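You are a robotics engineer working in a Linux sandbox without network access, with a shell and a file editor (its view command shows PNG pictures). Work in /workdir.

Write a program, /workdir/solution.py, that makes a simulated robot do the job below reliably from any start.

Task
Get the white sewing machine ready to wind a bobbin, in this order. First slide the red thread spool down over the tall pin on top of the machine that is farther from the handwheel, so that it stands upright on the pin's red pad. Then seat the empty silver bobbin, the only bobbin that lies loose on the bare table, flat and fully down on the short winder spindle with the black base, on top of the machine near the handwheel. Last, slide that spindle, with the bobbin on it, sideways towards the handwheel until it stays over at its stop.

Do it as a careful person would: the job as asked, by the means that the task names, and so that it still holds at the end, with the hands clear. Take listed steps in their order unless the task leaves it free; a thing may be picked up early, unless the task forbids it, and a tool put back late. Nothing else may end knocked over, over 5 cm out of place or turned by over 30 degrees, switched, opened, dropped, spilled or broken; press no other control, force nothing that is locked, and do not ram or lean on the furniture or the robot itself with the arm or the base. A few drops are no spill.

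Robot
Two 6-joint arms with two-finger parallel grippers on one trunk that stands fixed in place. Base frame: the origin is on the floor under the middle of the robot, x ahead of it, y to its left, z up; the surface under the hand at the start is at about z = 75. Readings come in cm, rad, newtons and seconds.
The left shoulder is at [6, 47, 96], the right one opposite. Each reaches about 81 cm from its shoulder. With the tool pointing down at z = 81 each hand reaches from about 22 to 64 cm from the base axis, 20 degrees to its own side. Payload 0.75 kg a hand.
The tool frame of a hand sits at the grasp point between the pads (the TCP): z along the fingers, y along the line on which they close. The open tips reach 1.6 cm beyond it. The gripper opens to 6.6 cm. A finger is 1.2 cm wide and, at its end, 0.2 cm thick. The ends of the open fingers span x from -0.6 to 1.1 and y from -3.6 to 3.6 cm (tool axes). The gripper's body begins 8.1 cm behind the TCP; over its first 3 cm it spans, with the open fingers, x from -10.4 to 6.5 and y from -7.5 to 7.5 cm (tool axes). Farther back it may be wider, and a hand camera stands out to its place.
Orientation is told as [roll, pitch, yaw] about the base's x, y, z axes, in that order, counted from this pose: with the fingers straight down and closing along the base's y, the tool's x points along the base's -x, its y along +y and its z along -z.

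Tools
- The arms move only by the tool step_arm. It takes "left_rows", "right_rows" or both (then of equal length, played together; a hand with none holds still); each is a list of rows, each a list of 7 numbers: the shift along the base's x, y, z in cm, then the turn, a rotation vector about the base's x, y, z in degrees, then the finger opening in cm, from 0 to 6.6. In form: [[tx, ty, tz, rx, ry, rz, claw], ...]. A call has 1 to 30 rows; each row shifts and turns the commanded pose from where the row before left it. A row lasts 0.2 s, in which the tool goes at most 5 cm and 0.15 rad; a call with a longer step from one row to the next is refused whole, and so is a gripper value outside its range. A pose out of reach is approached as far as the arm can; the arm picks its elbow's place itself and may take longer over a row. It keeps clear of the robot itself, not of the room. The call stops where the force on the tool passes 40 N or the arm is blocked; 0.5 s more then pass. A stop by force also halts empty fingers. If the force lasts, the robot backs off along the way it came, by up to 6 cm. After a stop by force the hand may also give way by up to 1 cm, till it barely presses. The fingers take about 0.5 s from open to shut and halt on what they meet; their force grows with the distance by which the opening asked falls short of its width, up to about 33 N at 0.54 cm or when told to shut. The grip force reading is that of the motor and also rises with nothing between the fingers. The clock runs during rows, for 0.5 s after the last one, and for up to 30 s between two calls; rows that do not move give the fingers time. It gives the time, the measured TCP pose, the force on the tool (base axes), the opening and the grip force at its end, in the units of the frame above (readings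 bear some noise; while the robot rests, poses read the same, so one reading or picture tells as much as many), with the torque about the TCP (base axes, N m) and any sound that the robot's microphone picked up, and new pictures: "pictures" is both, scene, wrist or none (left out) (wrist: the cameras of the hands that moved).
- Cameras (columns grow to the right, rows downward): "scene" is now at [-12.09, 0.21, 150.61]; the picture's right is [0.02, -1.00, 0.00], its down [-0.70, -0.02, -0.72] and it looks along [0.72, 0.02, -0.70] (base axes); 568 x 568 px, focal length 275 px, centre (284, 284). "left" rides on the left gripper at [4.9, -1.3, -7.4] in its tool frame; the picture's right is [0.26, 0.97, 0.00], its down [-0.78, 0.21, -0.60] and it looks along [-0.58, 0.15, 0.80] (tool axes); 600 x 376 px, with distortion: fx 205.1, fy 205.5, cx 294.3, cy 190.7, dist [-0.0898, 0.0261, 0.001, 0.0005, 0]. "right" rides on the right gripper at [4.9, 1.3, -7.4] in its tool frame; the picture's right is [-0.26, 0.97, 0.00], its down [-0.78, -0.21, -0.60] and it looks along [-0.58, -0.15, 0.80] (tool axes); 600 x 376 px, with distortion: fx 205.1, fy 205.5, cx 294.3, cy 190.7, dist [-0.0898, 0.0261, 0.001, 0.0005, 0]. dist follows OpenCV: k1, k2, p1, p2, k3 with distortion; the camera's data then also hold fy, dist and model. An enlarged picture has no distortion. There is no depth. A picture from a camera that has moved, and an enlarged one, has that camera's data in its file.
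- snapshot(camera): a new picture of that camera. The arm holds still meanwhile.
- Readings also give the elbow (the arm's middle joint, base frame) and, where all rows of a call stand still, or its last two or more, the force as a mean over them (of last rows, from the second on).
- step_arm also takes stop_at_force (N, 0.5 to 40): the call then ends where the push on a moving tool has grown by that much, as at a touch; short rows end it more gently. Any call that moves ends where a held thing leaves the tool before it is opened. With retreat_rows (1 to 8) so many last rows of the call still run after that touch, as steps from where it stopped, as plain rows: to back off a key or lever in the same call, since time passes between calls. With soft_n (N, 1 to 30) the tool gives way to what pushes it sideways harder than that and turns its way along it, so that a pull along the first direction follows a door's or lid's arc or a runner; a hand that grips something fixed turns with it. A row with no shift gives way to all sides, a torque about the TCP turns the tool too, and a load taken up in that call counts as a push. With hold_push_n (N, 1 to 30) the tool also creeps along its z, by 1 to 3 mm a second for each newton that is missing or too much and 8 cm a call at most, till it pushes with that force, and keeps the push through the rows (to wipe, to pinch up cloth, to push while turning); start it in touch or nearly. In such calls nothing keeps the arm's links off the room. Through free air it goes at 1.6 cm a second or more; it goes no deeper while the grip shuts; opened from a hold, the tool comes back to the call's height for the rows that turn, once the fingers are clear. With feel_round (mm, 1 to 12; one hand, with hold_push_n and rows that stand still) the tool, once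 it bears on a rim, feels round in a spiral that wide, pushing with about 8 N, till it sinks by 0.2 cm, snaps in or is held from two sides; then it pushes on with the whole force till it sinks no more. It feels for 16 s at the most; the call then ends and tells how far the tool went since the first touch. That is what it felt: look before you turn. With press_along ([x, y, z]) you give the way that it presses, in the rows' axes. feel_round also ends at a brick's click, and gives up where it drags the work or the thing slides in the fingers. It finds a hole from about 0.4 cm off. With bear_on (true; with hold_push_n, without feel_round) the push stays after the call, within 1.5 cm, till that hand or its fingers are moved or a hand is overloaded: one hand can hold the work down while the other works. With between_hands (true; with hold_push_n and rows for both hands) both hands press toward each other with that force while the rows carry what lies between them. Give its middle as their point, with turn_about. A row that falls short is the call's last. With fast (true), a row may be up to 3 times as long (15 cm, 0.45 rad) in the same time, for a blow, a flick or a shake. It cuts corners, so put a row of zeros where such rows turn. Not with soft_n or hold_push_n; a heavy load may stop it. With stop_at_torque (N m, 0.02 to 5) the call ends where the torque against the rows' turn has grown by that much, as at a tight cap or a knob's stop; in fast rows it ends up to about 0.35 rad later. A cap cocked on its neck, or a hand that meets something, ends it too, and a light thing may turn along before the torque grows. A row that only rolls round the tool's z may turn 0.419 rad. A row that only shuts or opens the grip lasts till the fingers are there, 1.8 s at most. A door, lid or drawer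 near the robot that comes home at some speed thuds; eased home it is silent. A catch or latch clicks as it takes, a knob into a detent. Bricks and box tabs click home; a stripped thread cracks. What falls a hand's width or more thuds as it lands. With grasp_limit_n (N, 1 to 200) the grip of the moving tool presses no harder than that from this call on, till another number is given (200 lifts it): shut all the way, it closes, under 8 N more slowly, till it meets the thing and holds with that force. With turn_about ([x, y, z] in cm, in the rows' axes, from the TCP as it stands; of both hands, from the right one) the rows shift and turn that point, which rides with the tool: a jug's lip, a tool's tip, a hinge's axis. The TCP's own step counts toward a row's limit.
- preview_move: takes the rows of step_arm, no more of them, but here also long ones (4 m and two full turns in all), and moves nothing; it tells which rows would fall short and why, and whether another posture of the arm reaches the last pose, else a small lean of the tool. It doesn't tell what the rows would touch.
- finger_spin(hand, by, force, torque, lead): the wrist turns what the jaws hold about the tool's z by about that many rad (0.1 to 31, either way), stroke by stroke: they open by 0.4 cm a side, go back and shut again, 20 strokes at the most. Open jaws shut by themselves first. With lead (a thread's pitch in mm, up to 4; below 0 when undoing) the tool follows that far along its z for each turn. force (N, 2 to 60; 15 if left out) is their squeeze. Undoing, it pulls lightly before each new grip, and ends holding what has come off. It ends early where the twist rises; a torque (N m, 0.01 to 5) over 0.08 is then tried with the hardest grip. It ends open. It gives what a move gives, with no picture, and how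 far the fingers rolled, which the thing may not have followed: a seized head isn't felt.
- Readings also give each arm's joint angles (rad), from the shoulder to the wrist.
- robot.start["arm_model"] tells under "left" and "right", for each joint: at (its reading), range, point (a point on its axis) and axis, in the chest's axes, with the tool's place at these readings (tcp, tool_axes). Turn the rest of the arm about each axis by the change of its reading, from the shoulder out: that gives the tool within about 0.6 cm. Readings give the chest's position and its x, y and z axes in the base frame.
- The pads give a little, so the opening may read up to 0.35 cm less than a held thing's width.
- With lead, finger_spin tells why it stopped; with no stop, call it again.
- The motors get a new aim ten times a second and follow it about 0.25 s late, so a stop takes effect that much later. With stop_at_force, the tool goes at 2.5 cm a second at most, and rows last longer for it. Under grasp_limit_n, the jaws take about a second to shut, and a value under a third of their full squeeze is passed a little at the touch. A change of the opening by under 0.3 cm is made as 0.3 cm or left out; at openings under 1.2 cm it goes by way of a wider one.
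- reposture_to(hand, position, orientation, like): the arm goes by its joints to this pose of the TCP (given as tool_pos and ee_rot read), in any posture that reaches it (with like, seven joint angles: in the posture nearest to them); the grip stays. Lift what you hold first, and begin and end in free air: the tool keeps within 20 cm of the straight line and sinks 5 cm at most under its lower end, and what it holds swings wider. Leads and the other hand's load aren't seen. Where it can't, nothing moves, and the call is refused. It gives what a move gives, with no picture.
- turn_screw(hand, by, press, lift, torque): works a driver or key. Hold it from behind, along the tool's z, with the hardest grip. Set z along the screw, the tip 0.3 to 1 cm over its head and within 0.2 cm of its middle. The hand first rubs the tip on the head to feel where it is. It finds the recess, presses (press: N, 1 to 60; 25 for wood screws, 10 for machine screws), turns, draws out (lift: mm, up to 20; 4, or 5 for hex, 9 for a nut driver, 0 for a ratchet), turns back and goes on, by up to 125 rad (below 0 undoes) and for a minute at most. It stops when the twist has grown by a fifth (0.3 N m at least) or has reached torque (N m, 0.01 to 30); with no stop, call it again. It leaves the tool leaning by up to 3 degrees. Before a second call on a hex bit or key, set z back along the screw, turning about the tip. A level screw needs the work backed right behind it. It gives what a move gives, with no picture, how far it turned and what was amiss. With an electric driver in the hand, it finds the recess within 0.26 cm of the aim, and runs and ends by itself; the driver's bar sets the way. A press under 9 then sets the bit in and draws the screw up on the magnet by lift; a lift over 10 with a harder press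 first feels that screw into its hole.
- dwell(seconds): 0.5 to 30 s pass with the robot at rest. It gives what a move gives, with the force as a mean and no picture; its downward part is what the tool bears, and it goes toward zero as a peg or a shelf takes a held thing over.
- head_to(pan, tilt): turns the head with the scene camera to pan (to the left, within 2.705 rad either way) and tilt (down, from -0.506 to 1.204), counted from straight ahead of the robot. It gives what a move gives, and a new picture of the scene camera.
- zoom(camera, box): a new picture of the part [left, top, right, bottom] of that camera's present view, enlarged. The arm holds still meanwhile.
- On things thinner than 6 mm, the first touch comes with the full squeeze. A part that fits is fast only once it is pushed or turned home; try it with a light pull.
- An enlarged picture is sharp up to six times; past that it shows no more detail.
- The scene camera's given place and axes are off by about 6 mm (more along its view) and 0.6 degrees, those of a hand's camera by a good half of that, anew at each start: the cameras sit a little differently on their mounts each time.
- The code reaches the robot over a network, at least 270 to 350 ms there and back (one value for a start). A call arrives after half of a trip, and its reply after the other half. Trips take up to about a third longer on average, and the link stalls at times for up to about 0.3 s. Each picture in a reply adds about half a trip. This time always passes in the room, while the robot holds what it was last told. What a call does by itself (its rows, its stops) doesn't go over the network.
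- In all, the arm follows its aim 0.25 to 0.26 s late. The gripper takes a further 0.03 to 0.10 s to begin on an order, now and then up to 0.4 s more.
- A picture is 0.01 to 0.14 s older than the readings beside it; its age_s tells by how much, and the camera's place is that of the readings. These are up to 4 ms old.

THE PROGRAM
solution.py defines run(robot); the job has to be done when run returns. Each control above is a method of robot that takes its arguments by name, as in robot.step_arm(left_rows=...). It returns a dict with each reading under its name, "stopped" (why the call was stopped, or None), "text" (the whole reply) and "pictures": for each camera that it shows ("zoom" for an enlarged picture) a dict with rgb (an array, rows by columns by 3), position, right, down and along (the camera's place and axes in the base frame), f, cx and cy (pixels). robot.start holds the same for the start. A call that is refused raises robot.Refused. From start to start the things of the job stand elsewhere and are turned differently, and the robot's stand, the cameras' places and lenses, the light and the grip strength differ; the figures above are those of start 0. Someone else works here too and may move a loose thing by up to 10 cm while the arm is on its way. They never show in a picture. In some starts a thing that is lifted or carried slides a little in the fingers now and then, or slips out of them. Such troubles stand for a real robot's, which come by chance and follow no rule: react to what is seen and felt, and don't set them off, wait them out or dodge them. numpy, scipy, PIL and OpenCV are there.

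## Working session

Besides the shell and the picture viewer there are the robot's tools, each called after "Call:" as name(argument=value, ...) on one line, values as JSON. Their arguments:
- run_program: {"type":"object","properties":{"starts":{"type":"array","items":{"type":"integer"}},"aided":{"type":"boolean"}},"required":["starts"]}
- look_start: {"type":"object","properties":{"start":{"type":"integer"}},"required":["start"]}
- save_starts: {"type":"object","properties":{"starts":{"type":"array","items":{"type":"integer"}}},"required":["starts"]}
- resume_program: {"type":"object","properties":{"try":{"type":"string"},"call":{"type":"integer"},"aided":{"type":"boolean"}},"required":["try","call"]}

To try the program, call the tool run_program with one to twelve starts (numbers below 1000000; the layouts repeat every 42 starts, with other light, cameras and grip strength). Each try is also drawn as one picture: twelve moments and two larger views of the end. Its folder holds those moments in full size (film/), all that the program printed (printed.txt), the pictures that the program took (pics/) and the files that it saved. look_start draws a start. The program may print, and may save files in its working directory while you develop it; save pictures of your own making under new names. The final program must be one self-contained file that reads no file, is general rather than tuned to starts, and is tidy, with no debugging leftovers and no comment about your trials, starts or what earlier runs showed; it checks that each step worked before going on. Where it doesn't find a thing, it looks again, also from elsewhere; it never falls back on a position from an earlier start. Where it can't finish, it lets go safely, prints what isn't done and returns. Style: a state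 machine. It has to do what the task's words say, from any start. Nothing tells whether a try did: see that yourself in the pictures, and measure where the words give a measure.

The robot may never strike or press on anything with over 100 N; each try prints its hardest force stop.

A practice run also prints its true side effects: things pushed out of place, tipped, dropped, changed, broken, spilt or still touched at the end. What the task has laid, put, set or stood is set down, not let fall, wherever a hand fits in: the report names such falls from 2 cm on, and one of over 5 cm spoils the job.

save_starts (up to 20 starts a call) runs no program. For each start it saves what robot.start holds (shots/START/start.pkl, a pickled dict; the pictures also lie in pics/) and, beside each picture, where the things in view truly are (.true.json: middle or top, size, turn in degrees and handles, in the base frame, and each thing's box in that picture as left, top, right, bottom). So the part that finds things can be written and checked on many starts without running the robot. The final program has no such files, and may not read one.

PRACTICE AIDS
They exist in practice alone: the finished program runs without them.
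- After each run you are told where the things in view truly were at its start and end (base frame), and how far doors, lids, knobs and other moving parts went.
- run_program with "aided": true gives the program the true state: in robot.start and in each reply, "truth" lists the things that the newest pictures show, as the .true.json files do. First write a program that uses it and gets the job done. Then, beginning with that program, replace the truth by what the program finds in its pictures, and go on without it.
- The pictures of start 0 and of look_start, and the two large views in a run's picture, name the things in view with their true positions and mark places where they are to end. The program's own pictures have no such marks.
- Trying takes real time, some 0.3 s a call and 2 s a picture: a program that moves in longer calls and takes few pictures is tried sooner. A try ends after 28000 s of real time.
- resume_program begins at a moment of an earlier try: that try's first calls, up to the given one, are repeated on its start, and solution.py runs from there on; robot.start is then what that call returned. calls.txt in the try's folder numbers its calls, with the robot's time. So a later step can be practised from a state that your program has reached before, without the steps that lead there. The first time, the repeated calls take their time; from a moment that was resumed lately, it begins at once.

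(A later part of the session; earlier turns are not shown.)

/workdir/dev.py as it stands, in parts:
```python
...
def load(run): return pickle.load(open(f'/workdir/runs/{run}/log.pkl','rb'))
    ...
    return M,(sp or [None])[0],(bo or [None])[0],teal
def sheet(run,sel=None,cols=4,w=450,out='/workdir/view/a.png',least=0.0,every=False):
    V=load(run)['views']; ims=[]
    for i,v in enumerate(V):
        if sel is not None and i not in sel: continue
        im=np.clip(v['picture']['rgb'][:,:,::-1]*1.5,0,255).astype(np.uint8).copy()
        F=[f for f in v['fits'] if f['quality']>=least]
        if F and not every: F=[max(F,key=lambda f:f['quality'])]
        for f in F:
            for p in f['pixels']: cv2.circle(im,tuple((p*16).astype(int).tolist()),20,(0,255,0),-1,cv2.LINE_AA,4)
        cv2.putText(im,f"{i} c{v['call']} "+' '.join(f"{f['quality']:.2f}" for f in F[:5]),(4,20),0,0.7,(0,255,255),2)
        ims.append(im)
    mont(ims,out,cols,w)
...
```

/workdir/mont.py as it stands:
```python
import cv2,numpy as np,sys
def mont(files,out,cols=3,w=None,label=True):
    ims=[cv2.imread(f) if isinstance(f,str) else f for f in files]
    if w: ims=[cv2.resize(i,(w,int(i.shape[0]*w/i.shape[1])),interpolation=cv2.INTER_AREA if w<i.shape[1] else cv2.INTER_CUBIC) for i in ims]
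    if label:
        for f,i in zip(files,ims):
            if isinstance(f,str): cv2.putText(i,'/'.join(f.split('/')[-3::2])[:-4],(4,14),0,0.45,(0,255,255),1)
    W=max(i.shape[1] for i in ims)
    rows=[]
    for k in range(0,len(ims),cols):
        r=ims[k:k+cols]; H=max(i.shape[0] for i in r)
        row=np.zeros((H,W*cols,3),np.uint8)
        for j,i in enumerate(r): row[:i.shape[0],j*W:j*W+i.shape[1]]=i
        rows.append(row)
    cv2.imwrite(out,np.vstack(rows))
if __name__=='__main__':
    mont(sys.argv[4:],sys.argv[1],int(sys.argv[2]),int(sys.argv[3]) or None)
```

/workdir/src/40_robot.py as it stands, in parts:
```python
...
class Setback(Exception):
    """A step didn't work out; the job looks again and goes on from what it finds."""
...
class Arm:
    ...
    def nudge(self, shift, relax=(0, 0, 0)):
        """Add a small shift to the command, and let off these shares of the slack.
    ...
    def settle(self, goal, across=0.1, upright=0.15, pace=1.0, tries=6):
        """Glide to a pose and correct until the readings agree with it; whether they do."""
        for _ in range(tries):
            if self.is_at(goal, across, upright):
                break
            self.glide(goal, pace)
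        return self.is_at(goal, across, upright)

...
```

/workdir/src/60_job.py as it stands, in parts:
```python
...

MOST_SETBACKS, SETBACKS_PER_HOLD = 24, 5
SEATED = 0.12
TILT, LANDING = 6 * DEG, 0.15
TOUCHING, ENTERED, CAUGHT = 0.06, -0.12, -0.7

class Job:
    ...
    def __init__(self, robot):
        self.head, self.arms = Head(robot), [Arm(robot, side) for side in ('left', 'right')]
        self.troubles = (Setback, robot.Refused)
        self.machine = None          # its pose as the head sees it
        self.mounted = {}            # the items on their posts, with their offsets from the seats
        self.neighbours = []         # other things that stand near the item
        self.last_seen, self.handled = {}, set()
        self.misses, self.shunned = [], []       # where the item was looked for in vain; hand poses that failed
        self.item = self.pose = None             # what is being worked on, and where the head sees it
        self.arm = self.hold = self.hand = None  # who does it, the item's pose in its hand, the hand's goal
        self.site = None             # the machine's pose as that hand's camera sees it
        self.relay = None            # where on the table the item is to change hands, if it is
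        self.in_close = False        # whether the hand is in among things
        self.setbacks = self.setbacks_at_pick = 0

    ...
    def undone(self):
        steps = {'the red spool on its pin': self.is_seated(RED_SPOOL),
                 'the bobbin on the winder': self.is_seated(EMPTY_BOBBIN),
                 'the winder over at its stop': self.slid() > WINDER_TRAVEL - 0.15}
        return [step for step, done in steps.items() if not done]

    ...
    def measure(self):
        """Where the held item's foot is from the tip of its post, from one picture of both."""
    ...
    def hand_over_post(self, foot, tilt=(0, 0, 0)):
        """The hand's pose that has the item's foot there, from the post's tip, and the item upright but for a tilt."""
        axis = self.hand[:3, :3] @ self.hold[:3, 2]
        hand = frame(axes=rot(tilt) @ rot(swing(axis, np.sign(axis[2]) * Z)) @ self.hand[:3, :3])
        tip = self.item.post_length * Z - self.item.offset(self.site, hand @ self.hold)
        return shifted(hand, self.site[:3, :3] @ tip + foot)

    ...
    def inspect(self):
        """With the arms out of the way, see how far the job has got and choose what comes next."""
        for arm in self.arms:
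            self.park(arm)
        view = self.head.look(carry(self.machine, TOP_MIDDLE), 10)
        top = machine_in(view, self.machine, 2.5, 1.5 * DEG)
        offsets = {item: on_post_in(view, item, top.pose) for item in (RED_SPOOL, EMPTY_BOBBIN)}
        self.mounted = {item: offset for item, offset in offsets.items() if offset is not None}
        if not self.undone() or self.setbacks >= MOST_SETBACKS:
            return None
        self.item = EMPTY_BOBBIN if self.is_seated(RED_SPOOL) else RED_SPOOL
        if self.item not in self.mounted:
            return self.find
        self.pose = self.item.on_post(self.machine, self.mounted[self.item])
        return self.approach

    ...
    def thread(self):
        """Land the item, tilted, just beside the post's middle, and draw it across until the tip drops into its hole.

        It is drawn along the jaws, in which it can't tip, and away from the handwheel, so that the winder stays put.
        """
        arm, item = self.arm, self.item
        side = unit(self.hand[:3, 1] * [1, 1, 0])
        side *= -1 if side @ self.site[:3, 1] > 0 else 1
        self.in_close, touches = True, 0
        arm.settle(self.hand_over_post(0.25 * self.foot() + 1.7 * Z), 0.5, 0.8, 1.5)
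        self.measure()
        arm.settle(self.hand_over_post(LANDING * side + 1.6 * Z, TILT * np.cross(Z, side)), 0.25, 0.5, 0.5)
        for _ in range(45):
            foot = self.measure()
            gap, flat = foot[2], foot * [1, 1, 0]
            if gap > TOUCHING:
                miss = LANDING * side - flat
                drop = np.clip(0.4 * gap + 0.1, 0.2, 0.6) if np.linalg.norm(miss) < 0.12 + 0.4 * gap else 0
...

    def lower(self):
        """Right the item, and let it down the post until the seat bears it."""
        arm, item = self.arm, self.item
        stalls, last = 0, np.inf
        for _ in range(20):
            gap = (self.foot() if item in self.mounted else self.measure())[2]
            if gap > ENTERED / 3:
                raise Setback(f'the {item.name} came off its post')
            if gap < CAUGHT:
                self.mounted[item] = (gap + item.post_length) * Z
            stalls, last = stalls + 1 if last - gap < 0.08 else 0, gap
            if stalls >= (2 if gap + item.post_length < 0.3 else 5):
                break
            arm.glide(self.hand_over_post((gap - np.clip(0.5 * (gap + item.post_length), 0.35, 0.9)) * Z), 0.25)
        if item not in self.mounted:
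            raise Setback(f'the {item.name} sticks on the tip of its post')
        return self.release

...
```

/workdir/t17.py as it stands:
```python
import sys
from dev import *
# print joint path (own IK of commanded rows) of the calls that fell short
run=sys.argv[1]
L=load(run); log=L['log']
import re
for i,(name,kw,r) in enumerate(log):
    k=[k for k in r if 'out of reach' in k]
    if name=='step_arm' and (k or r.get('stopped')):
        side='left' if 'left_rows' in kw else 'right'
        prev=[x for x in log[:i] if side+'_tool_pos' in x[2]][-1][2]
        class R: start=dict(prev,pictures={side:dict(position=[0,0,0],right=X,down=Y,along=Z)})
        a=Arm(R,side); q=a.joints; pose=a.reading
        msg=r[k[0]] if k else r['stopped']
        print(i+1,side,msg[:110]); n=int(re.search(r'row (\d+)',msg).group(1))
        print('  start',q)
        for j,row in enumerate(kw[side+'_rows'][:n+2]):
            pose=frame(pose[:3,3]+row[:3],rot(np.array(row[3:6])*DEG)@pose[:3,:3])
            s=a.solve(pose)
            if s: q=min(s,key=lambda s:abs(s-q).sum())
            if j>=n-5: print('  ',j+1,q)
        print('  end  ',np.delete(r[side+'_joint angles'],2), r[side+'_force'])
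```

```bash
cd /workdir && cat > ed.py <<'EOF'
def sub(path, old, new, n=1):
    s=open(path).read()
    assert s.count(old)>=1, (path, old[:60])
    assert n==0 or s.count(old)==n, (path, old[:60], s.count(old))
    open(path,'w').write(s.replace(old,new))
def between(path, a, b, new):
    s=open(path).read(); i=s.index(a); j=s.index(b,i)
    open(path,'w').write(s[:i]+new+s[j:])
G='src/10_geometry.py'; R='src/40_robot.py'; P='src/50_planning.py'; J='src/60_job.py'; V='src/20_vision.py'; S='src/30_shapes.py'; F='src/55_search.py'
EOF
python3 - <<'EOF'
from ed import *
between(J,"        self.in_close, touches = True, 0\n","    def lower(self):",'''        self.in_close, stalls, draws, last = True, 0, 0, np.inf
        arm.settle(self.hand_over_post(0.25 * self.foot() + 1.7 * Z), 0.5, 0.8, 1.5)
        self.measure()
        arm.settle(self.hand_over_post(LANDING * side + 1.6 * Z, TILT * np.cross(Z, side)), 0.25, 0.5, 0.5)
        for _ in range(50):
            foot = self.measure()
            gap, flat, along = foot[2], foot * [1, 1, 0], foot @ side
            stalls, last = stalls + 1 if gap < NEAR and last - gap < 0.03 else 0, gap
            if gap > NEAR:
                miss = LANDING * side - flat
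                drop = np.clip(0.4 * gap + 0.1, 0.2, 0.6) if np.linalg.norm(miss) < 0.12 + 0.4 * gap else 0
                arm.nudge(0.6 * miss - drop * Z, relax=(0, 0.5, 0))
            elif np.linalg.norm(flat) > 0.45 or draws > 16:
                break
            elif gap < ENTERED:
                arm.nudge(-0.2 * Z, relax=(0.7, 0, 0))
                return self.lower
            elif stalls < 2:
                arm.nudge(-0.5 * (flat - along * side) - 0.2 * Z, relax=(0, 0.5 * (gap > NEAR / 2), 0))
            elif along < -0.12:
                break
            else:
                draws += 1
                arm.nudge(-0.5 * (flat - along * side) - 0.1 * side - 0.05 * Z)
        raise Setback(f'the {item.name} missed its post')

''')
sub(J,"TOUCHING, ENTERED, CAUGHT = 0.06, -0.12, -0.7","NEAR, ENTERED, CAUGHT = 0.18, -0.12, -0.7")
sub(J,"MOST_SETBACKS, SETBACKS_PER_HOLD = 24, 5","MOST_ROUNDS, MOST_SETBACKS, SETBACKS_PER_HOLD = 24, 30, 5")
sub(J,"self.setbacks = self.setbacks_at_pick = 0","self.rounds = self.setbacks = self.setbacks_at_pick = 0")
sub(J,"""        if not self.undone() or self.setbacks >= MOST_SETBACKS:
            return None
""","""        self.rounds += 1
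        if not self.undone() or self.rounds > MOST_ROUNDS or self.setbacks >= MOST_SETBACKS:
            return None
""")
EOF
sed -i 's/if s: q=min(s,key=lambda s:abs(s-q).sum())/if s is not None: q=s/' t17.py; ./build.sh
```

```text
 1538  9273 75117 solution.py
```

Call:
run_program(starts=[100,101,102,103,104,105,106,107,108,109,111,114], aided=true)

```text
start 100: the program ran to its end; ended at 315 s after 173 calls; force stops 0; side effects: none; picture: runs/028_start100/film.png
truly, at the start (base frame, cm): thread spool middle [30.6, 43.4, 77.4], turned 130.0 degrees; left spool pin top [55.1, 18.2, 104.6], turned -90.0 degrees; empty bobbin middle [41.9, -4.8, 75.6], turned -125.0 degrees; winder bobbin seat top [53.3, 9.6, 104.9], turned -90.0 degrees; tension dial middle [50.3, 36.4, 99.0], turned to 60.0 degrees (shut 0.0, open 160.0); carrying handle middle [49.6, 22.5, 105.0], turned to -0.0 degrees (shut 0.0, open 90.0); hemmer foot middle [51.5, 33.9, 83.3], turned -98.0 degrees; extension table middle [52.0, 34.5, 79.9], turned -90.0 degrees; thread spool middle [46.0, 56.0, 77.4], turned -90.0 degrees; tailors chalk middle [38.3, -35.0, 75.3], turned -90.0 degrees; length dial middle [47.9, 10.7, 99.3], turned to 110.0 degrees (shut 0.0, open 220.0); sewing machine middle [52.0, 23.0, 92.4], turned -90.0 degrees
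truly, at the end (base frame, cm): thread spool middle [55.1, 18.2, 107.0], turned 6.0 degrees; left spool pin top [55.1, 18.2, 104.6], turned -90.0 degrees; empty bobbin middle [53.3, 8.8, 105.5], turned -149.0 degrees; winder bobbin seat top [53.3, 8.8, 104.9], turned -90.0 degrees; bobbin winder middle [53.3, 8.8, 104.6], slid to 0.8 (shut 0.0, open 0.8); tension dial middle [50.3, 36.4, 99.0], turned to 60.0 degrees (shut 0.0, open 160.0); carrying handle middle [49.6, 22.5, 105.0], turned to -0.0 degrees (shut 0.0, open 90.0)
truly, parts that move: tension dial turns from 0 (shut) to 160 (open) degrees: 60 at the start, 60 to 60 on the way, 60 at the end; carrying handle turns from 0 (shut) to 90 (open) degrees: -0 at the start, -0 to -0 on the way, -0 at the end; length dial turns from 0 (shut) to 220 (open) degrees: 110 at the start, 110 to 110 on the way, 110 at the end; take-up lever slides from -50 (shut) to 30 (open) mm: -0 at the start, -0 to -0 on the way, -0 at the end; bobbin winder slides from 0 (shut) to 8 (open) mm: 0 at the start, 0 to 8 on the way, 8 at the end; needle threader lever slides from 0 (shut) to 22 (open) mm: -0 at the start, -0 to -0 on the way, -0 at the end; needle bar slides from -17 (shut) to 17 (open) mm: 6.3 at the start, 6.3 to 6.3 on the way, 6.3 at the end; needle bar carrier slides from -3 (shut) to 3 (open) mm: 0 at the start, 0 to 0 on the way, 0 at the end
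   ! 167 step_arm {'heard': 'click'}
The machine is ready to wind a bobbin.
surv0 insp5 find6 appr8 gras9 carr23 thre28 lowe45 rele55 insp59 find61 appr63 gras65 carr82 thre87 lowe130 rele135 insp139 appr141 gras142 slid163 rele167 insp171

start 101: the program ran to its end; ended at 271 s after 147 calls; force stops 0; side effects: none; picture: runs/028_start101/film.png
truly, at the start (base frame, cm): thread spool middle [26.6, 20.8, 77.4], turned 137.0 degrees; left spool pin top [45.1, -1.8, 104.6], turned -90.0 degrees; empty bobbin middle [31.5, -25.9, 75.6], turned 178.0 degrees; winder bobbin seat top [43.3, -10.4, 104.9], turned -90.0 degrees; tension dial middle [40.3, 16.4, 99.0], turned to 60.0 degrees (shut 0.0, open 160.0); handwheel middle [43.3, -17.1, 99.0], turned to -0.0 degrees (shut 0.0, open 360.0); take-up lever middle [39.6, 13.9, 98.6], slid to -0.0 (shut -5.0, open 3.0); thread spool middle [36.0, 36.0, 77.4], turned -90.0 degrees; tailors chalk middle [28.3, -55.0, 75.3], turned -90.0 degrees; length dial middle [37.9, -9.3, 99.3], turned to 110.0 degrees (shut 0.0, open 220.0); stubby screwdriver middle [28.0, 60.0, 76.6], turned -90.0 degrees; button middle [44.0, -45.5, 75.2], turned -30.0 degrees; lint brush middle [20.0, 60.1, 75.3], turned -90.0 degrees; button middle [46.5, -51.5, 75.2], turned -60.0 degrees
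truly, at the end (base frame, cm): thread spool middle [45.0, -1.8, 107.0], turned 178.0 degrees; left spool pin top [45.1, -1.8, 104.6], turned -90.0 degrees; empty bobbin middle [43.3, -11.2, 105.5], turned 109.0 degrees; winder bobbin seat top [43.3, -11.2, 104.9], turned -90.0 degrees; bobbin winder middle [43.3, -11.2, 104.6], slid to 0.8 (shut 0.0, open 0.8); tension dial middle [40.3, 16.4, 99.0], turned to 60.0 degrees (shut 0.0, open 160.0); handwheel middle [43.3, -17.1, 99.0], turned to -0.5 degrees (shut 0.0, open 360.0); take-up lever middle [39.6, 13.9, 98.6], slid to -0.01 (shut -5.0, open 3.0); stubby screwdriver middle [28.0, 60.0, 76.6], turned -90.0 degrees; winder spindle middle [43.3, -11.2, 105.3], turned to -8.3 degrees (shut 0.0, open 360.0); tailors chalk middle [28.3, -55.0, 75.3], turned -90.0 degrees
truly, parts that move: tension dial turns from 0 (shut) to 160 (open) degrees: 60 at the start, 60 to 60 on the way, 60 at the end; handwheel turns from 0 (shut) to 360 (open) degrees: -0 at the start, -0.5 to -0 on the way, -0.5 at the end; take-up lever slides from -50 (shut) to 30 (open) mm: -0 at the start, -0.1 to -0 on the way, -0.1 at the end; length dial turns from 0 (shut) to 220 (open) degrees: 110 at the start, 110 to 110 on the way, 110 at the end; bobbin winder slides from 0 (shut) to 8 (open) mm: 0 at the start, 0 to 8 on the way, 8 at the end; feed dogs slides from -4 (shut) to 4 (open) mm: -0 at the start, -0 to -0 on the way, -0 at the end; carrying handle turns from 0 (shut) to 90 (open) degrees: -0 at the start, -0 to -0 on the way, -0 at the end; reverse lever slides from 0 (shut) to 11 (open) mm: -0 at the start, -0 to -0 on the way, -0 at the end
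   ! 141 step_arm {'heard': 'click'}
The machine is ready to wind a bobbin.
surv0 insp5 find6 appr8 gras9 carr23 thre28 lowe43 rele53 insp57 find59 appr61 gras63 carr77 thre82 lowe107 rele112 insp116 appr118 gras119 slid136 rele141 insp145

start 102: the program ran to its end; ended at 341 s after 194 calls; force stops 0; side effects: none; picture: runs/028_start102/film.png
truly, at the start (base frame, cm): thread spool middle [25.9, 21.3, 77.4], turned 33.0 degrees; left spool pin top [50.1, -1.8, 104.6], turned -90.0 degrees; empty bobbin middle [37.2, -27.8, 75.6], turned -135.0 degrees; winder bobbin seat top [48.3, -10.4, 104.9], turned -90.0 degrees; tension dial middle [45.3, 16.4, 99.0], turned to 60.0 degrees (shut 0.0, open 160.0); handwheel middle [48.3, -17.1, 99.0], turned to -0.0 degrees (shut 0.0, open 360.0); take-up lever middle [44.6, 13.9, 98.6], slid to -0.0 (shut -5.0, open 3.0); tailors chalk middle [33.3, -55.0, 75.3], turned -90.0 degrees; thread spool middle [41.0, 36.0, 77.4], turned -90.0 degrees; stubby screwdriver middle [33.0, 60.0, 76.6], turned -90.0 degrees; lint brush middle [25.0, 60.1, 75.3], turned -90.0 degrees; length dial middle [42.9, -9.3, 99.3], turned to 110.0 degrees (shut 0.0, open 220.0); button middle [49.0, -45.5, 75.2], turned -30.0 degrees
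truly, at the end (base frame, cm): thread spool middle [50.1, -1.8, 107.0], turned 128.0 degrees; left spool pin top [50.1, -1.8, 104.6], turned -90.0 degrees; empty bobbin middle [48.3, -11.2, 105.5], turned 153.0 degrees; winder bobbin seat top [48.3, -11.2, 104.9], turned -90.0 degrees; bobbin winder middle [48.3, -11.2, 104.6], slid to 0.8 (shut 0.0, open 0.8); tension dial middle [45.3, 16.4, 99.0], turned to 60.0 degrees (shut 0.0, open 160.0); handwheel middle [48.3, -17.1, 99.0], turned to -1.0 degrees (shut 0.0, open 360.0); tailors chalk middle [33.3, -55.0, 75.3], turned -90.0 degrees
truly, parts that move: tension dial turns from 0 (shut) to 160 (open) degrees: 60 at the start, 60 to 60 on the way, 60 at the end; handwheel turns from 0 (shut) to 360 (open) degrees: -0 at the start, -1 to -0 on the way, -1 at the end; take-up lever slides from -50 (shut) to 30 (open) mm: -0 at the start, -0.2 to -0 on the way, -0.2 at the end; length dial turns from 0 (shut) to 220 (open) degrees: 110 at the start, 110 to 110 on the way, 110 at the end; bobbin winder slides from 0 (shut) to 8 (open) mm: 0 at the start, 0 to 8 on the way, 8 at the end; feed dogs slides from -4 (shut) to 4 (open) mm: -0 at the start, -0 to -0 on the way, -0 at the end; carrying handle turns from 0 (shut) to 90 (open) degrees: -0 at the start, -0 to -0 on the way, -0 at the end; reverse lever slides from 0 (shut) to 11 (open) mm: -0 at the start, -0 to -0 on the way, -0 at the end
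grasp: the bobbin isn't where it was
   ! 188 step_arm {'heard': 'click'}
The machine is ready to wind a bobbin.
surv0 insp6 find7 appr9 gras11 carr24 thre29 lowe70 rele81 insp85 find88 appr90 gras91 reco96 rele96 insp98 find100 appr102 gras104 carr115 thre120 lowe149 rele154 insp158 appr160 gras161 slid181 rele188 insp192

start 103: the program ran to its end; ended at 286 s after 159 calls; force stops 0; side effects: none; picture: runs/028_start103/film.png
truly, at the start (base frame, cm): thread spool middle [36.6, 37.3, 77.4], turned 143.0 degrees; left spool pin top [50.1, 3.2, 104.6], turned -90.0 degrees; empty bobbin middle [33.4, -20.3, 75.6], turned -148.0 degrees; winder bobbin seat top [48.3, -5.4, 104.9], turned -90.0 degrees; tension dial middle [45.3, 21.4, 99.0], turned to 60.0 degrees (shut 0.0, open 160.0); thread spool middle [41.0, 41.0, 77.4], turned -90.0 degrees; tailors chalk middle [33.3, -50.0, 75.3], turned -90.0 degrees; handwheel middle [48.3, -12.1, 99.0], turned to -0.0 degrees (shut 0.0, open 360.0); stubby screwdriver middle [33.0, 65.0, 76.6], turned -90.0 degrees; carrying handle middle [44.6, 7.5, 105.0], turned to -0.0 degrees (shut 0.0, open 90.0); lint brush middle [25.0, 65.1, 75.3], turned -90.0 degrees
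truly, at the end (base frame, cm): thread spool middle [50.1, 3.1, 107.0], turned 72.0 degrees; left spool pin top [50.1, 3.2, 104.6], turned -90.0 degrees; empty bobbin middle [48.3, -6.2, 105.5], turned 141.0 degrees; winder bobbin seat top [48.3, -6.2, 104.9], turned -90.0 degrees; bobbin winder middle [48.3, -6.2, 104.6], slid to 0.8 (shut 0.0, open 0.8); tension dial middle [45.3, 21.4, 99.0], turned to 60.0 degrees (shut 0.0, open 160.0)
truly, parts that move: tension dial turns from 0 (shut) to 160 (open) degrees: 60 at the start, 60 to 60 on the way, 60 at the end; handwheel turns from 0 (shut) to 360 (open) degrees: -0 at the start, -0.6 to -0 on the way, -0.6 at the end; carrying handle turns from 0 (shut) to 90 (open) degrees: -0 at the start, -0 to -0 on the way, -0 at the end; bobbin winder slides from 0 (shut) to 8 (open) mm: 0 at the start, 0 to 8 on the way, 8 at the end; needle bar slides from -17 (shut) to 17 (open) mm: 6.3 at the start, 6.3 to 6.3 on the way, 6.3 at the end; presser bar slides from -2 (shut) to 11 (open) mm: 6.4 at the start, 6.4 to 6.4 on the way, 6.4 at the end; feed dogs slides from -4 (shut) to 4 (open) mm: -0 at the start, -0 to -0 on the way, -0 at the end; pattern dial turns from 0 (shut) to 280 (open) degrees: 0 at the start, 0 to 0 on the way, 0 at the end
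carry: the red spool has shifted in the hand
   ! 153 step_arm {'heard': 'click'}
The machine is ready to wind a bobbin.
surv0 insp8 find9 appr11 gras12 carr28 reco32 carr32 thre36 lowe55 rele65 insp69 find71 appr73 gras74 carr88 thre93 lowe118 rele124 insp128 appr130 gras131 slid147 rele153 insp157

start 104: the program ran to its end; ended at 493 s after 241 calls; force stops 0; side effects: none; picture: runs/028_start104/film.png
truly, at the start (base frame, cm): thread spool middle [31.9, 38.9, 77.4], turned -44.0 degrees; left spool pin top [45.1, 8.2, 104.6], turned -90.0 degrees; empty bobbin middle [30.2, -18.6, 75.6], turned 16.0 degrees; winder bobbin seat top [43.3, -0.4, 104.9], turned -90.0 degrees; tension dial middle [40.3, 26.4, 99.0], turned to 60.0 degrees (shut 0.0, open 160.0); take-up lever middle [39.6, 23.9, 98.6], slid to -0.0 (shut -5.0, open 3.0); carrying handle middle [39.6, 12.5, 105.0], turned to -0.0 degrees (shut 0.0, open 90.0); thread spool middle [36.0, 46.0, 77.4], turned -90.0 degrees; tailors chalk middle [28.3, -45.0, 75.3], turned -90.0 degrees; hemmer foot middle [41.5, 23.9, 83.3], turned -98.0 degrees; extension table middle [42.0, 24.5, 79.9], turned -90.0 degrees; button middle [46.5, -41.5, 75.2], turned -60.0 degrees; button middle [44.0, -35.5, 75.2], turned -30.0 degrees
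truly, at the end (base frame, cm): thread spool middle [45.2, 8.2, 107.0], turned -32.0 degrees; left spool pin top [45.1, 8.2, 104.6], turned -90.0 degrees; empty bobbin middle [43.3, -1.2, 105.5], turned -54.0 degrees; winder bobbin seat top [43.3, -1.2, 104.9], turned -90.0 degrees; bobbin winder middle [43.3, -1.2, 104.6], slid to 0.8 (shut 0.0, open 0.8); tension dial middle [40.3, 26.4, 99.0], turned to 60.0 degrees (shut 0.0, open 160.0); take-up lever middle [39.6, 23.9, 98.6], slid to -0.01 (shut -5.0, open 3.0); carrying handle middle [39.6, 12.5, 105.0], turned to -0.0 degrees (shut 0.0, open 90.0); thread spool middle [36.0, 46.0, 77.4], turned -90.0 degrees
truly, parts that move: tension dial turns from 0 (shut) to 160 (open) degrees: 60 at the start, 60 to 60 on the way, 60 at the end; take-up lever slides from -50 (shut) to 30 (open) mm: -0 at the start, -0.1 to -0 on the way, -0.1 at the end; carrying handle turns from 0 (shut) to 90 (open) degrees: -0 at the start, -0 to -0 on the way, -0 at the end; bobbin winder slides from 0 (shut) to 8 (open) mm: 0 at the start, 0 to 8 on the way, 8 at the end; needle bar slides from -17 (shut) to 17 (open) mm: 6.3 at the start, 6.3 to 6.3 on the way, 6.3 at the end; presser bar slides from -2 (shut) to 11 (open) mm: 6.4 at the start, 6.4 to 6.4 on the way, 6.4 at the end; feed dogs slides from -4 (shut) to 4 (open) mm: -0 at the start, -0 to -0 on the way, -0 at the end; length dial turns from 0 (shut) to 220 (open) degrees: 110 at the start, 110 to 110 on the way, 110 at the end
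grasp: the red spool isn't where it was
grasp: the red spool isn't where it was
find: the red spool is nowhere to be seen
   ! 235 step_arm {'heard': 'click'}
The machine is ready to wind a bobbin.
surv0 insp9 find11 appr13 gras14 reco21 rele21 insp23 find25 appr27 gras28 reco35 rele35 insp37 find39 reco93 insp93 find95 appr97 gras98 carr112 thre117 lowe136 rele145 insp149 find151 appr153 gras155 carr166 thre171 lowe201 rele208 insp212 appr214 gras215 slid231 rele235 insp239

start 105: the program ran to its end; ended at 269 s after 149 calls; force stops 0; side effects: none; picture: runs/028_start105/film.png
truly, at the start (base frame, cm): thread spool middle [48.4, -14.8, 77.4], turned 158.0 degrees; left spool pin top [44.8, -54.4, 104.6], turned -135.0 degrees; empty bobbin middle [22.3, -68.7, 75.6], turned 105.0 degrees; winder bobbin seat top [37.4, -59.2, 104.9], turned -135.0 degrees; carrying handle middle [43.9, -47.4, 105.0], turned to -0.0 degrees (shut 0.0, open 90.0); length dial middle [34.4, -54.6, 99.3], turned to 110.0 degrees (shut 0.0, open 220.0); tension dial middle [54.2, -38.1, 99.0], turned to 60.0 degrees (shut 0.0, open 160.0); handwheel middle [32.7, -63.9, 99.0], turned to -0.0 degrees (shut 0.0, open 360.0); pattern dial middle [33.5, -53.7, 90.0], turned to 0.0 degrees (shut 0.0, open 280.0); sewing machine middle [46.0, -48.8, 92.4], turned -135.0 degrees; reverse lever middle [33.7, -53.9, 85.3], slid to -0.0 (shut 0.0, open 1.1)
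truly, at the end (base frame, cm): thread spool middle [44.8, -54.3, 107.0], turned 119.0 degrees; left spool pin top [44.8, -54.4, 104.6], turned -135.0 degrees; empty bobbin middle [36.8, -59.8, 105.5], turned 62.0 degrees; winder bobbin seat top [36.8, -59.7, 104.9], turned -135.0 degrees; bobbin winder middle [36.8, -59.7, 104.6], slid to 0.8 (shut 0.0, open 0.8); winder spindle middle [36.8, -59.7, 105.3], turned to -1.3 degrees (shut 0.0, open 360.0); length dial middle [34.4, -54.6, 99.3], turned to 110.0 degrees (shut 0.0, open 220.0); carrying handle middle [43.9, -47.4, 105.0], turned to -0.0 degrees (shut 0.0, open 90.0); handwheel middle [32.7, -63.9, 99.0], turned to -0.6 degrees (shut 0.0, open 360.0); pattern dial middle [33.5, -53.7, 90.0], turned to 0.0 degrees (shut 0.0, open 280.0); sewing machine middle [46.0, -48.8, 92.4], turned -135.0 degrees; reverse lever middle [33.7, -53.9, 85.2], slid to -0.0 (shut 0.0, open 1.1); tension dial middle [54.2, -38.1, 99.0], turned to 60.0 degrees (shut 0.0, open 160.0)
truly, parts that move: carrying handle turns from 0 (shut) to 90 (open) degrees: -0 at the start, -0 to -0 on the way, -0 at the end; length dial turns from 0 (shut) to 220 (open) degrees: 110 at the start, 110 to 110 on the way, 110 at the end; tension dial turns from 0 (shut) to 160 (open) degrees: 60 at the start, 60 to 60 on the way, 60 at the end; handwheel turns from 0 (shut) to 360 (open) degrees: -0 at the start, -0.6 to -0 on the way, -0.6 at the end; pattern dial turns from 0 (shut) to 280 (open) degrees: 0 at the start, 0 to 0 on the way, 0 at the end; reverse lever slides from 0 (shut) to 11 (open) mm: -0 at the start, -0 to -0 on the way, -0 at the end; bobbin winder slides from 0 (shut) to 8 (open) mm: 0 at the start, 0 to 8 on the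 way, 8 at the end; winder spindle turns from 0 (shut) to 360 (open) degrees: -0 at the start, -3.7 to 2.1 on the way, -1.3 at the end
   ! 143 step_arm {'heard': 'click'}
The machine is ready to wind a bobbin.
surv0 insp9 find11 appr13 gras14 carr31 thre35 lowe53 rele62 insp66 find68 appr70 gras71 carr83 thre87 lowe112 rele119 insp123 appr125 gras126 slid139 rele143 insp147

start 106: the program ran to its end; ended at 271 s after 157 calls; force stops 0; side effects: none; picture: runs/028_start106/film.png
truly, at the start (base frame, cm): thread spool middle [30.6, 27.9, 77.4], turned 55.0 degrees; left spool pin top [45.1, -1.8, 104.6], turned -90.0 degrees; empty bobbin middle [33.6, -23.2, 75.6], turned 18.0 degrees; winder bobbin seat top [43.3, -10.4, 104.9], turned -90.0 degrees; tension dial middle [40.3, 16.4, 99.0], turned to 60.0 degrees (shut 0.0, open 160.0); handwheel middle [43.3, -17.1, 99.0], turned to -0.0 degrees (shut 0.0, open 360.0); thread spool middle [36.0, 36.0, 77.4], turned -90.0 degrees; tailors chalk middle [28.3, -55.0, 75.3], turned -90.0 degrees; length dial middle [37.9, -9.3, 99.3], turned to 110.0 degrees (shut 0.0, open 220.0); stubby screwdriver middle [28.0, 60.0, 76.6], turned -90.0 degrees; button middle [44.0, -45.5, 75.2], turned -30.0 degrees; lint brush middle [20.0, 60.1, 75.3], turned -90.0 degrees; button middle [46.5, -51.5, 75.2], turned -60.0 degrees
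truly, at the end (base frame, cm): thread spool middle [45.1, -1.8, 107.0], turned 101.0 degrees; left spool pin top [45.1, -1.8, 104.6], turned -90.0 degrees; empty bobbin middle [43.3, -11.2, 105.5], turned -31.0 degrees; winder bobbin seat top [43.3, -11.2, 104.9], turned -90.0 degrees; bobbin winder middle [43.3, -11.2, 104.6], slid to 0.8 (shut 0.0, open 0.8); tension dial middle [40.3, 16.4, 99.0], turned to 60.0 degrees (shut 0.0, open 160.0); handwheel middle [43.3, -17.1, 99.0], turned to -0.5 degrees (shut 0.0, open 360.0); winder spindle middle [43.3, -11.2, 105.3], turned to -5.0 degrees (shut 0.0, open 360.0); stubby screwdriver middle [28.0, 60.0, 76.6], turned -90.0 degrees; tailors chalk middle [28.3, -55.0, 75.3], turned -90.0 degrees
truly, parts that move: tension dial turns from 0 (shut) to 160 (open) degrees: 60 at the start, 60 to 60 on the way, 60 at the end; handwheel turns from 0 (shut) to 360 (open) degrees: -0 at the start, -0.5 to -0 on the way, -0.5 at the end; length dial turns from 0 (shut) to 220 (open) degrees: 110 at the start, 110 to 110 on the way, 110 at the end; bobbin winder slides from 0 (shut) to 8 (open) mm: 0 at the start, 0 to 8 on the way, 8 at the end; needle bar slides from -17 (shut) to 17 (open) mm: 6.3 at the start, 6.3 to 6.3 on the way, 6.3 at the end; presser bar slides from -2 (shut) to 11 (open) mm: 6.4 at the start, 6.4 to 6.4 on the way, 6.4 at the end; feed dogs slides from -4 (shut) to 4 (open) mm: -0 at the start, -0 to -0 on the way, -0 at the end; carrying handle turns from 0 (shut) to 90 (open) degrees: -0 at the start, -0 to -0 on the way, -0 at the end
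   ! 151 step_arm {'heard': 'click'}
The machine is ready to wind a bobbin.
surv0 insp5 find6 appr8 gras9 carr21 thre26 lowe49 rele59 insp63 find65 appr67 gras68 carr87 thre92 lowe119 rele124 insp128 appr130 gras131 slid145 rele151 insp155

start 107: the program ran to its end; ended at 253 s after 144 calls; force stops 0; side effects: none; picture: runs/028_start107/film.png
truly, at the start (base frame, cm): thread spool middle [26.8, 27.7, 77.4], turned -139.0 degrees; left spool pin top [45.1, -1.8, 104.6], turned -90.0 degrees; empty bobbin middle [33.8, -22.6, 75.6], turned -58.0 degrees; winder bobbin seat top [43.3, -10.4, 104.9], turned -90.0 degrees; tension dial middle [40.3, 16.4, 99.0], turned to 60.0 degrees (shut 0.0, open 160.0); handwheel middle [43.3, -17.1, 99.0], turned to -0.0 degrees (shut 0.0, open 360.0); thread spool middle [36.0, 36.0, 77.4], turned -90.0 degrees; tailors chalk middle [28.3, -55.0, 75.3], turned -90.0 degrees; stubby screwdriver middle [28.0, 60.0, 76.6], turned -90.0 degrees; length dial middle [37.9, -9.3, 99.3], turned to 110.0 degrees (shut 0.0, open 220.0); button middle [44.0, -45.5, 75.2], turned -30.0 degrees; lint brush middle [20.0, 60.1, 75.3], turned -90.0 degrees; button middle [46.5, -51.5, 75.2], turned -60.0 degrees
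truly, at the end (base frame, cm): thread spool middle [45.1, -1.7, 107.0], turned -81.0 degrees; left spool pin top [45.1, -1.8, 104.6], turned -90.0 degrees; empty bobbin middle [43.3, -11.2, 105.5], turned -92.0 degrees; winder bobbin seat top [43.3, -11.2, 104.9], turned -90.0 degrees; bobbin winder middle [43.3, -11.2, 104.6], slid to 0.8 (shut 0.0, open 0.8); handwheel middle [43.3, -17.1, 99.0], turned to -0.6 degrees (shut 0.0, open 360.0); tension dial middle [40.3, 16.4, 99.0], turned to 60.0 degrees (shut 0.0, open 160.0); tailors chalk middle [28.3, -55.0, 75.3], turned -90.0 degrees; winder spindle middle [43.3, -11.2, 105.3], turned to 3.4 degrees (shut 0.0, open 360.0); stubby screwdriver middle [28.0, 60.0, 76.6], turned -90.0 degrees
truly, parts that move: tension dial turns from 0 (shut) to 160 (open) degrees: 60 at the start, 60 to 60 on the way, 60 at the end; handwheel turns from 0 (shut) to 360 (open) degrees: -0 at the start, -0.6 to -0 on the way, -0.6 at the end; length dial turns from 0 (shut) to 220 (open) degrees: 110 at the start, 110 to 110 on the way, 110 at the end; bobbin winder slides from 0 (shut) to 8 (open) mm: 0 at the start, 0 to 8 on the way, 8 at the end; needle bar slides from -17 (shut) to 17 (open) mm: 6.3 at the start, 6.3 to 6.3 on the way, 6.3 at the end; presser bar slides from -2 (shut) to 11 (open) mm: 6.4 at the start, 6.4 to 6.4 on the way, 6.4 at the end; feed dogs slides from -4 (shut) to 4 (open) mm: -0 at the start, -0 to -0 on the way, -0 at the end; carrying handle turns from 0 (shut) to 90 (open) degrees: -0 at the start, -0 to -0 on the way, -0 at the end
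   ! 138 step_arm {'heard': 'click'}
The machine is ready to wind a bobbin.
surv0 insp5 find6 appr8 gras9 carr21 thre26 lowe43 rele52 insp56 find58 appr60 gras61 carr75 thre79 lowe106 rele112 insp116 appr118 gras119 slid132 rele138 insp142

start 108: the program ran to its end; ended at 259 s after 147 calls; force stops 0; side effects: none; picture: runs/028_start108/film.png
truly, at the start (base frame, cm): thread spool middle [42.8, 20.8, 77.4], turned -132.0 degrees; left spool pin top [60.1, 3.2, 104.6], turned -90.0 degrees; empty bobbin middle [40.5, -18.1, 75.6], turned -156.0 degrees; winder bobbin seat top [58.3, -5.4, 104.9], turned -90.0 degrees; tension dial middle [55.3, 21.4, 99.0], turned to 60.0 degrees (shut 0.0, open 160.0); tailors chalk middle [43.3, -50.0, 75.3], turned -90.0 degrees; thread spool middle [51.0, 41.0, 77.4], turned -90.0 degrees; lint brush middle [35.0, 65.1, 75.3], turned -90.0 degrees
truly, at the end (base frame, cm): thread spool middle [60.1, 3.2, 107.0], turned 135.0 degrees; left spool pin top [60.1, 3.2, 104.6], turned -90.0 degrees; empty bobbin middle [58.3, -6.2, 105.5], turned 133.0 degrees; winder bobbin seat top [58.3, -6.2, 104.9], turned -90.0 degrees; bobbin winder middle [58.3, -6.2, 104.6], slid to 0.8 (shut 0.0, open 0.8)
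truly, parts that move: tension dial turns from 0 (shut) to 160 (open) degrees: 60 at the start, 60 to 60 on the way, 60 at the end; bobbin winder slides from 0 (shut) to 8 (open) mm: 0 at the start, 0 to 8 on the way, 8 at the end; needle bar slides from -17 (shut) to 17 (open) mm: 6.3 at the start, 6.3 to 6.3 on the way, 6.3 at the end; feed dogs slides from -4 (shut) to 4 (open) mm: -0 at the start, -0 to -0 on the way, -0 at the end; presser bar slides from -2 (shut) to 11 (open) mm: 6.4 at the start, 6.4 to 6.4 on the way, 6.4 at the end; reverse lever slides from 0 (shut) to 11 (open) mm: -0 at the start, -0 to -0 on the way, -0 at the end; pattern dial turns from 0 (shut) to 280 (open) degrees: 0 at the start, 0 to 0 on the way, 0 at the end; carrying handle turns from 0 (shut) to 90 (open) degrees: -0 at the start, -0 to -0 on the way, -0 at the end
   ! 141 step_arm {'heard': 'click'}
The machine is ready to wind a bobbin.
surv0 insp5 find6 appr8 gras9 carr21 thre25 lowe41 rele50 insp54 find56 appr58 gras59 carr70 thre75 lowe110 rele115 insp119 appr121 gras122 slid137 rele141 insp145

start 109: the program ran to its end; ended at 277 s after 157 calls; force stops 0; side effects: none; picture: runs/028_start109/film.png
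truly, at the start (base frame, cm): thread spool middle [21.4, 15.1, 77.4], turned 93.0 degrees; left spool pin top [45.1, -6.8, 104.6], turned -90.0 degrees; empty bobbin middle [36.3, -30.2, 75.6], turned -24.0 degrees; winder bobbin seat top [43.3, -15.4, 104.9], turned -90.0 degrees; handwheel middle [43.3, -22.1, 99.0], turned to -0.0 degrees (shut 0.0, open 360.0); length dial middle [37.9, -14.3, 99.3], turned to 110.0 degrees (shut 0.0, open 220.0); stubby screwdriver middle [28.0, 55.0, 76.6], turned -90.0 degrees; tension dial middle [40.3, 11.4, 99.0], turned to 60.0 degrees (shut 0.0, open 160.0); thread spool middle [36.0, 31.0, 77.4], turned -90.0 degrees; pattern dial middle [36.7, -14.3, 90.0], turned to 0.0 degrees (shut 0.0, open 280.0); lint brush middle [20.0, 55.1, 75.3], turned -90.0 degrees; tailors chalk middle [28.3, -60.0, 75.3], turned -90.0 degrees; button middle [44.0, -50.5, 75.2], turned -30.0 degrees
truly, at the end (base frame, cm): thread spool middle [45.1, -6.7, 107.0], turned 166.0 degrees; left spool pin top [45.1, -6.8, 104.6], turned -90.0 degrees; empty bobbin middle [43.3, -16.2, 105.5], turned -73.0 degrees; winder bobbin seat top [43.3, -16.2, 104.9], turned -90.0 degrees; bobbin winder middle [43.3, -16.2, 104.6], slid to 0.8 (shut 0.0, open 0.8); handwheel middle [43.3, -22.1, 99.0], turned to -0.6 degrees (shut 0.0, open 360.0); winder spindle middle [43.3, -16.2, 105.3], turned to 2.0 degrees (shut 0.0, open 360.0); length dial middle [37.9, -14.3, 99.3], turned to 110.0 degrees (shut 0.0, open 220.0); stubby screwdriver middle [28.0, 55.0, 76.6], turned -90.0 degrees
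truly, parts that move: handwheel turns from 0 (shut) to 360 (open) degrees: -0 at the start, -0.6 to -0 on the way, -0.6 at the end; length dial turns from 0 (shut) to 220 (open) degrees: 110 at the start, 110 to 110 on the way, 110 at the end; tension dial turns from 0 (shut) to 160 (open) degrees: 60 at the start, 60 to 60 on the way, 60 at the end; pattern dial turns from 0 (shut) to 280 (open) degrees: 0 at the start, 0 to 0 on the way, 0 at the end; bobbin winder slides from 0 (shut) to 8 (open) mm: 0 at the start, 0 to 8 on the way, 8 at the end; winder spindle turns from 0 (shut) to 360 (open) degrees: -0 at the start, -4 to 3.5 on the way, 2 at the end; needle bar slides from -17 (shut) to 17 (open) mm: 6.3 at the start, 6.3 to 6.3 on the way, 6.3 at the end; presser bar slides from -2 (shut) to 11 (open) mm: 6.4 at the start, 6.4 to 6.4 on the way, 6.4 at the end
   ! 151 step_arm {'heard': 'click'}
The machine is ready to wind a bobbin.
surv0 insp5 find6 appr11 gras13 carr26 thre31 lowe46 rele55 insp59 find62 appr64 gras65 carr83 thre88 lowe119 rele125 insp129 appr131 gras132 slid145 rele151 insp155

start 111: the program ran to its end; ended at 260 s after 146 calls; force stops 0; side effects: none; picture: runs/028_start111/film.png
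truly, at the start (base frame, cm): thread spool middle [36.5, 21.1, 77.4], turned 92.0 degrees; left spool pin top [50.1, -6.8, 104.6], turned -90.0 degrees; empty bobbin middle [32.9, -25.5, 75.6], turned 168.0 degrees; winder bobbin seat top [48.3, -15.4, 104.9], turned -90.0 degrees; handwheel middle [48.3, -22.1, 99.0], turned to -0.0 degrees (shut 0.0, open 360.0); length dial middle [42.9, -14.3, 99.3], turned to 110.0 degrees (shut 0.0, open 220.0); stubby screwdriver middle [33.0, 55.0, 76.6], turned -90.0 degrees; lint brush middle [25.0, 55.1, 75.3], turned -90.0 degrees; tension dial middle [45.3, 11.4, 99.0], turned to 60.0 degrees (shut 0.0, open 160.0); tailors chalk middle [33.3, -60.0, 75.3], turned -90.0 degrees; thread spool middle [41.0, 31.0, 77.4], turned -90.0 degrees; pattern dial middle [41.7, -14.3, 90.0], turned to 0.0 degrees (shut 0.0, open 280.0); button middle [49.0, -50.5, 75.2], turned -30.0 degrees
truly, at the end (base frame, cm): thread spool middle [50.0, -6.9, 107.0], turned 29.0 degrees; left spool pin top [50.1, -6.8, 104.6], turned -90.0 degrees; empty bobbin middle [48.3, -16.2, 105.5], turned 138.0 degrees; winder bobbin seat top [48.3, -16.2, 104.9], turned -90.0 degrees; bobbin winder middle [48.3, -16.2, 104.6], slid to 0.8 (shut 0.0, open 0.8); handwheel middle [48.3, -22.1, 99.0], turned to -0.6 degrees (shut 0.0, open 360.0); winder spindle middle [48.3, -16.2, 105.3], turned to 0.6 degrees (shut 0.0, open 360.0); stubby screwdriver middle [33.0, 55.0, 76.6], turned -90.0 degrees; length dial middle [42.9, -14.3, 99.3], turned to 110.0 degrees (shut 0.0, open 220.0); lint brush middle [25.0, 55.1, 75.3], turned -90.0 degrees
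truly, parts that move: handwheel turns from 0 (shut) to 360 (open) degrees: -0 at the start, -0.6 to -0 on the way, -0.6 at the end; length dial turns from 0 (shut) to 220 (open) degrees: 110 at the start, 110 to 110 on the way, 110 at the end; tension dial turns from 0 (shut) to 160 (open) degrees: 60 at the start, 60 to 60 on the way, 60 at the end; pattern dial turns from 0 (shut) to 280 (open) degrees: 0 at the start, 0 to 0 on the way, 0 at the end; bobbin winder slides from 0 (shut) to 8 (open) mm: 0 at the start, 0 to 8 on the way, 8 at the end; winder spindle turns from 0 (shut) to 360 (open) degrees: -0 at the start, -0.3 to 0.7 on the way, 0.6 at the end; needle bar slides from -17 (shut) to 17 (open) mm: 6.3 at the start, 6.3 to 6.3 on the way, 6.3 at the end; feed dogs slides from -4 (shut) to 4 (open) mm: -0 at the start, -0 to -0 on the way, -0 at the end
   ! 140 step_arm {'heard': 'click'}
The machine is ready to wind a bobbin.
surv0 insp5 find6 appr8 gras10 carr23 thre28 lowe44 rele53 insp57 find60 appr62 gras63 carr81 thre85 lowe112 rele117 insp121 appr123 gras124 slid135 rele140 insp144

start 114: the program ran to its end; ended at 303 s after 168 calls; force stops 0; side effects: none; picture: runs/028_start114/film.png
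truly, at the start (base frame, cm): thread spool middle [46.1, 34.6, 77.4], turned 98.0 degrees; left spool pin top [60.1, 3.2, 104.6], turned -90.0 degrees; empty bobbin middle [42.8, -22.6, 75.6], turned -160.0 degrees; winder bobbin seat top [58.3, -5.4, 104.9], turned -90.0 degrees; tension dial middle [55.3, 21.4, 99.0], turned to 60.0 degrees (shut 0.0, open 160.0); tailors chalk middle [43.3, -50.0, 75.3], turned -90.0 degrees; thread spool middle [51.0, 41.0, 77.4], turned -90.0 degrees; lint brush middle [35.0, 65.1, 75.3], turned -90.0 degrees
truly, at the end (base frame, cm): thread spool middle [60.1, 3.2, 107.0], turned 27.0 degrees; left spool pin top [60.1, 3.2, 104.6], turned -90.0 degrees; empty bobbin middle [58.3, -6.2, 105.5], turned 18.0 degrees; winder bobbin seat top [58.3, -6.2, 104.9], turned -90.0 degrees; bobbin winder middle [58.3, -6.2, 104.6], slid to 0.8 (shut 0.0, open 0.8)
truly, parts that move: tension dial turns from 0 (shut) to 160 (open) degrees: 60 at the start, 60 to 60 on the way, 60 at the end; bobbin winder slides from 0 (shut) to 8 (open) mm: 0 at the start, 0 to 8 on the way, 8 at the end; needle threader lever slides from 0 (shut) to 22 (open) mm: -0 at the start, -0 to -0 on the way, -0 at the end; needle bar carrier slides from -3 (shut) to 3 (open) mm: 0 at the start, 0 to 0 on the way, 0 at the end; needle bar slides from -17 (shut) to 17 (open) mm: 6.3 at the start, 6.3 to 6.3 on the way, 6.3 at the end; feed dogs slides from -4 (shut) to 4 (open) mm: -0 at the start, -0 to -0 on the way, -0 at the end; presser bar slides from -2 (shut) to 11 (open) mm: 6.4 at the start, 6.4 to 6.4 on the way, 6.4 at the end; carrying handle turns from 0 (shut) to 90 (open) degrees: -0 at the start, -0 to -0 on the way, -0 at the end
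   ! 79 step_arm {'heard': 'thud'}
carry: the right arm was held up: stopped in row 17 (right hand): the held thing left the tool; the commanded pose is now the measured one
   ! 162 step_arm {'heard': 'click'}
The machine is ready to wind a bobbin.
surv0 insp6 find7 appr9 gras10 carr23 thre28 lowe43 rele51 insp55 find57 appr59 gras60 carr77 reco79 insp79 find81 appr83 gras84 carr99 thre103 lowe132 rele137 insp141 appr143 gras144 slid158 rele162 insp166
```

```bash
cd /workdir && cp solution.py exp/good_028.py
cat > t18.py <<'EOF'
import sys
from dev import *
# gamma-lifted views of calls a..b with the best fit
run=sys.argv[1]; cols=int(sys.argv[2]); calls=[int(c) for c in sys.argv[3:]]
V=load(run)['views']; ims=[]
for i,v in enumerate(V):
    if v['call'] not in calls: continue
    im=np.clip(255*(v['picture']['rgb'][:,:,::-1]/255.)**0.6,0,255).astype(np.uint8).copy()
    if v['fits']:
        f=max(v['fits'],key=lambda f:f['quality'])
        for p in f['pixels'][::2]: cv2.circle(im,tuple((p*16).astype(int).tolist()),16,(0,255,0),-1,cv2.LINE_AA,4)
        cv2.putText(im,f"{i} c{v['call']} {f['quality']:.2f}",(4,20),0,0.7,(0,255,255),2)
        print(i,v['call'],round(f['quality'],2),{str(k):round(float(x),2) for k,x in f['support'].items()})
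    ims.append(im)
mont(ims,'/workdir/view/a.png',cols,1500//cols)
EOF
python3 t18.py 028_start104 3 2 4 6 8 19 21 35 109 111
```

```text
0 2 0.59 {'finger': 0.74}
1 4 0.59 {'finger': 0.74}
2 6 0.59 {'finger': 0.74}
3 8 0.84 {'finger': 0.95}
12 21 0.46 {'hole': 0.0, 'thread': 0.52, 'face': 0.63, 'neck': 0.02, 'rim': 0.43}
19 35 0.49 {'hole': 0.01, 'thread': 0.58, 'face': 0.53, 'neck': 0.05, 'rim': 0.64}
54 109 0.72 {'hole': 0.67, 'thread': 0.83, 'face': 0.58, 'neck': 0.83, 'rim': 0.83}
55 111 0.69 {'hole': 0.95, 'thread': 0.68, 'face': 0.6, 'neck': 0.89, 'rim': 0.66}
```

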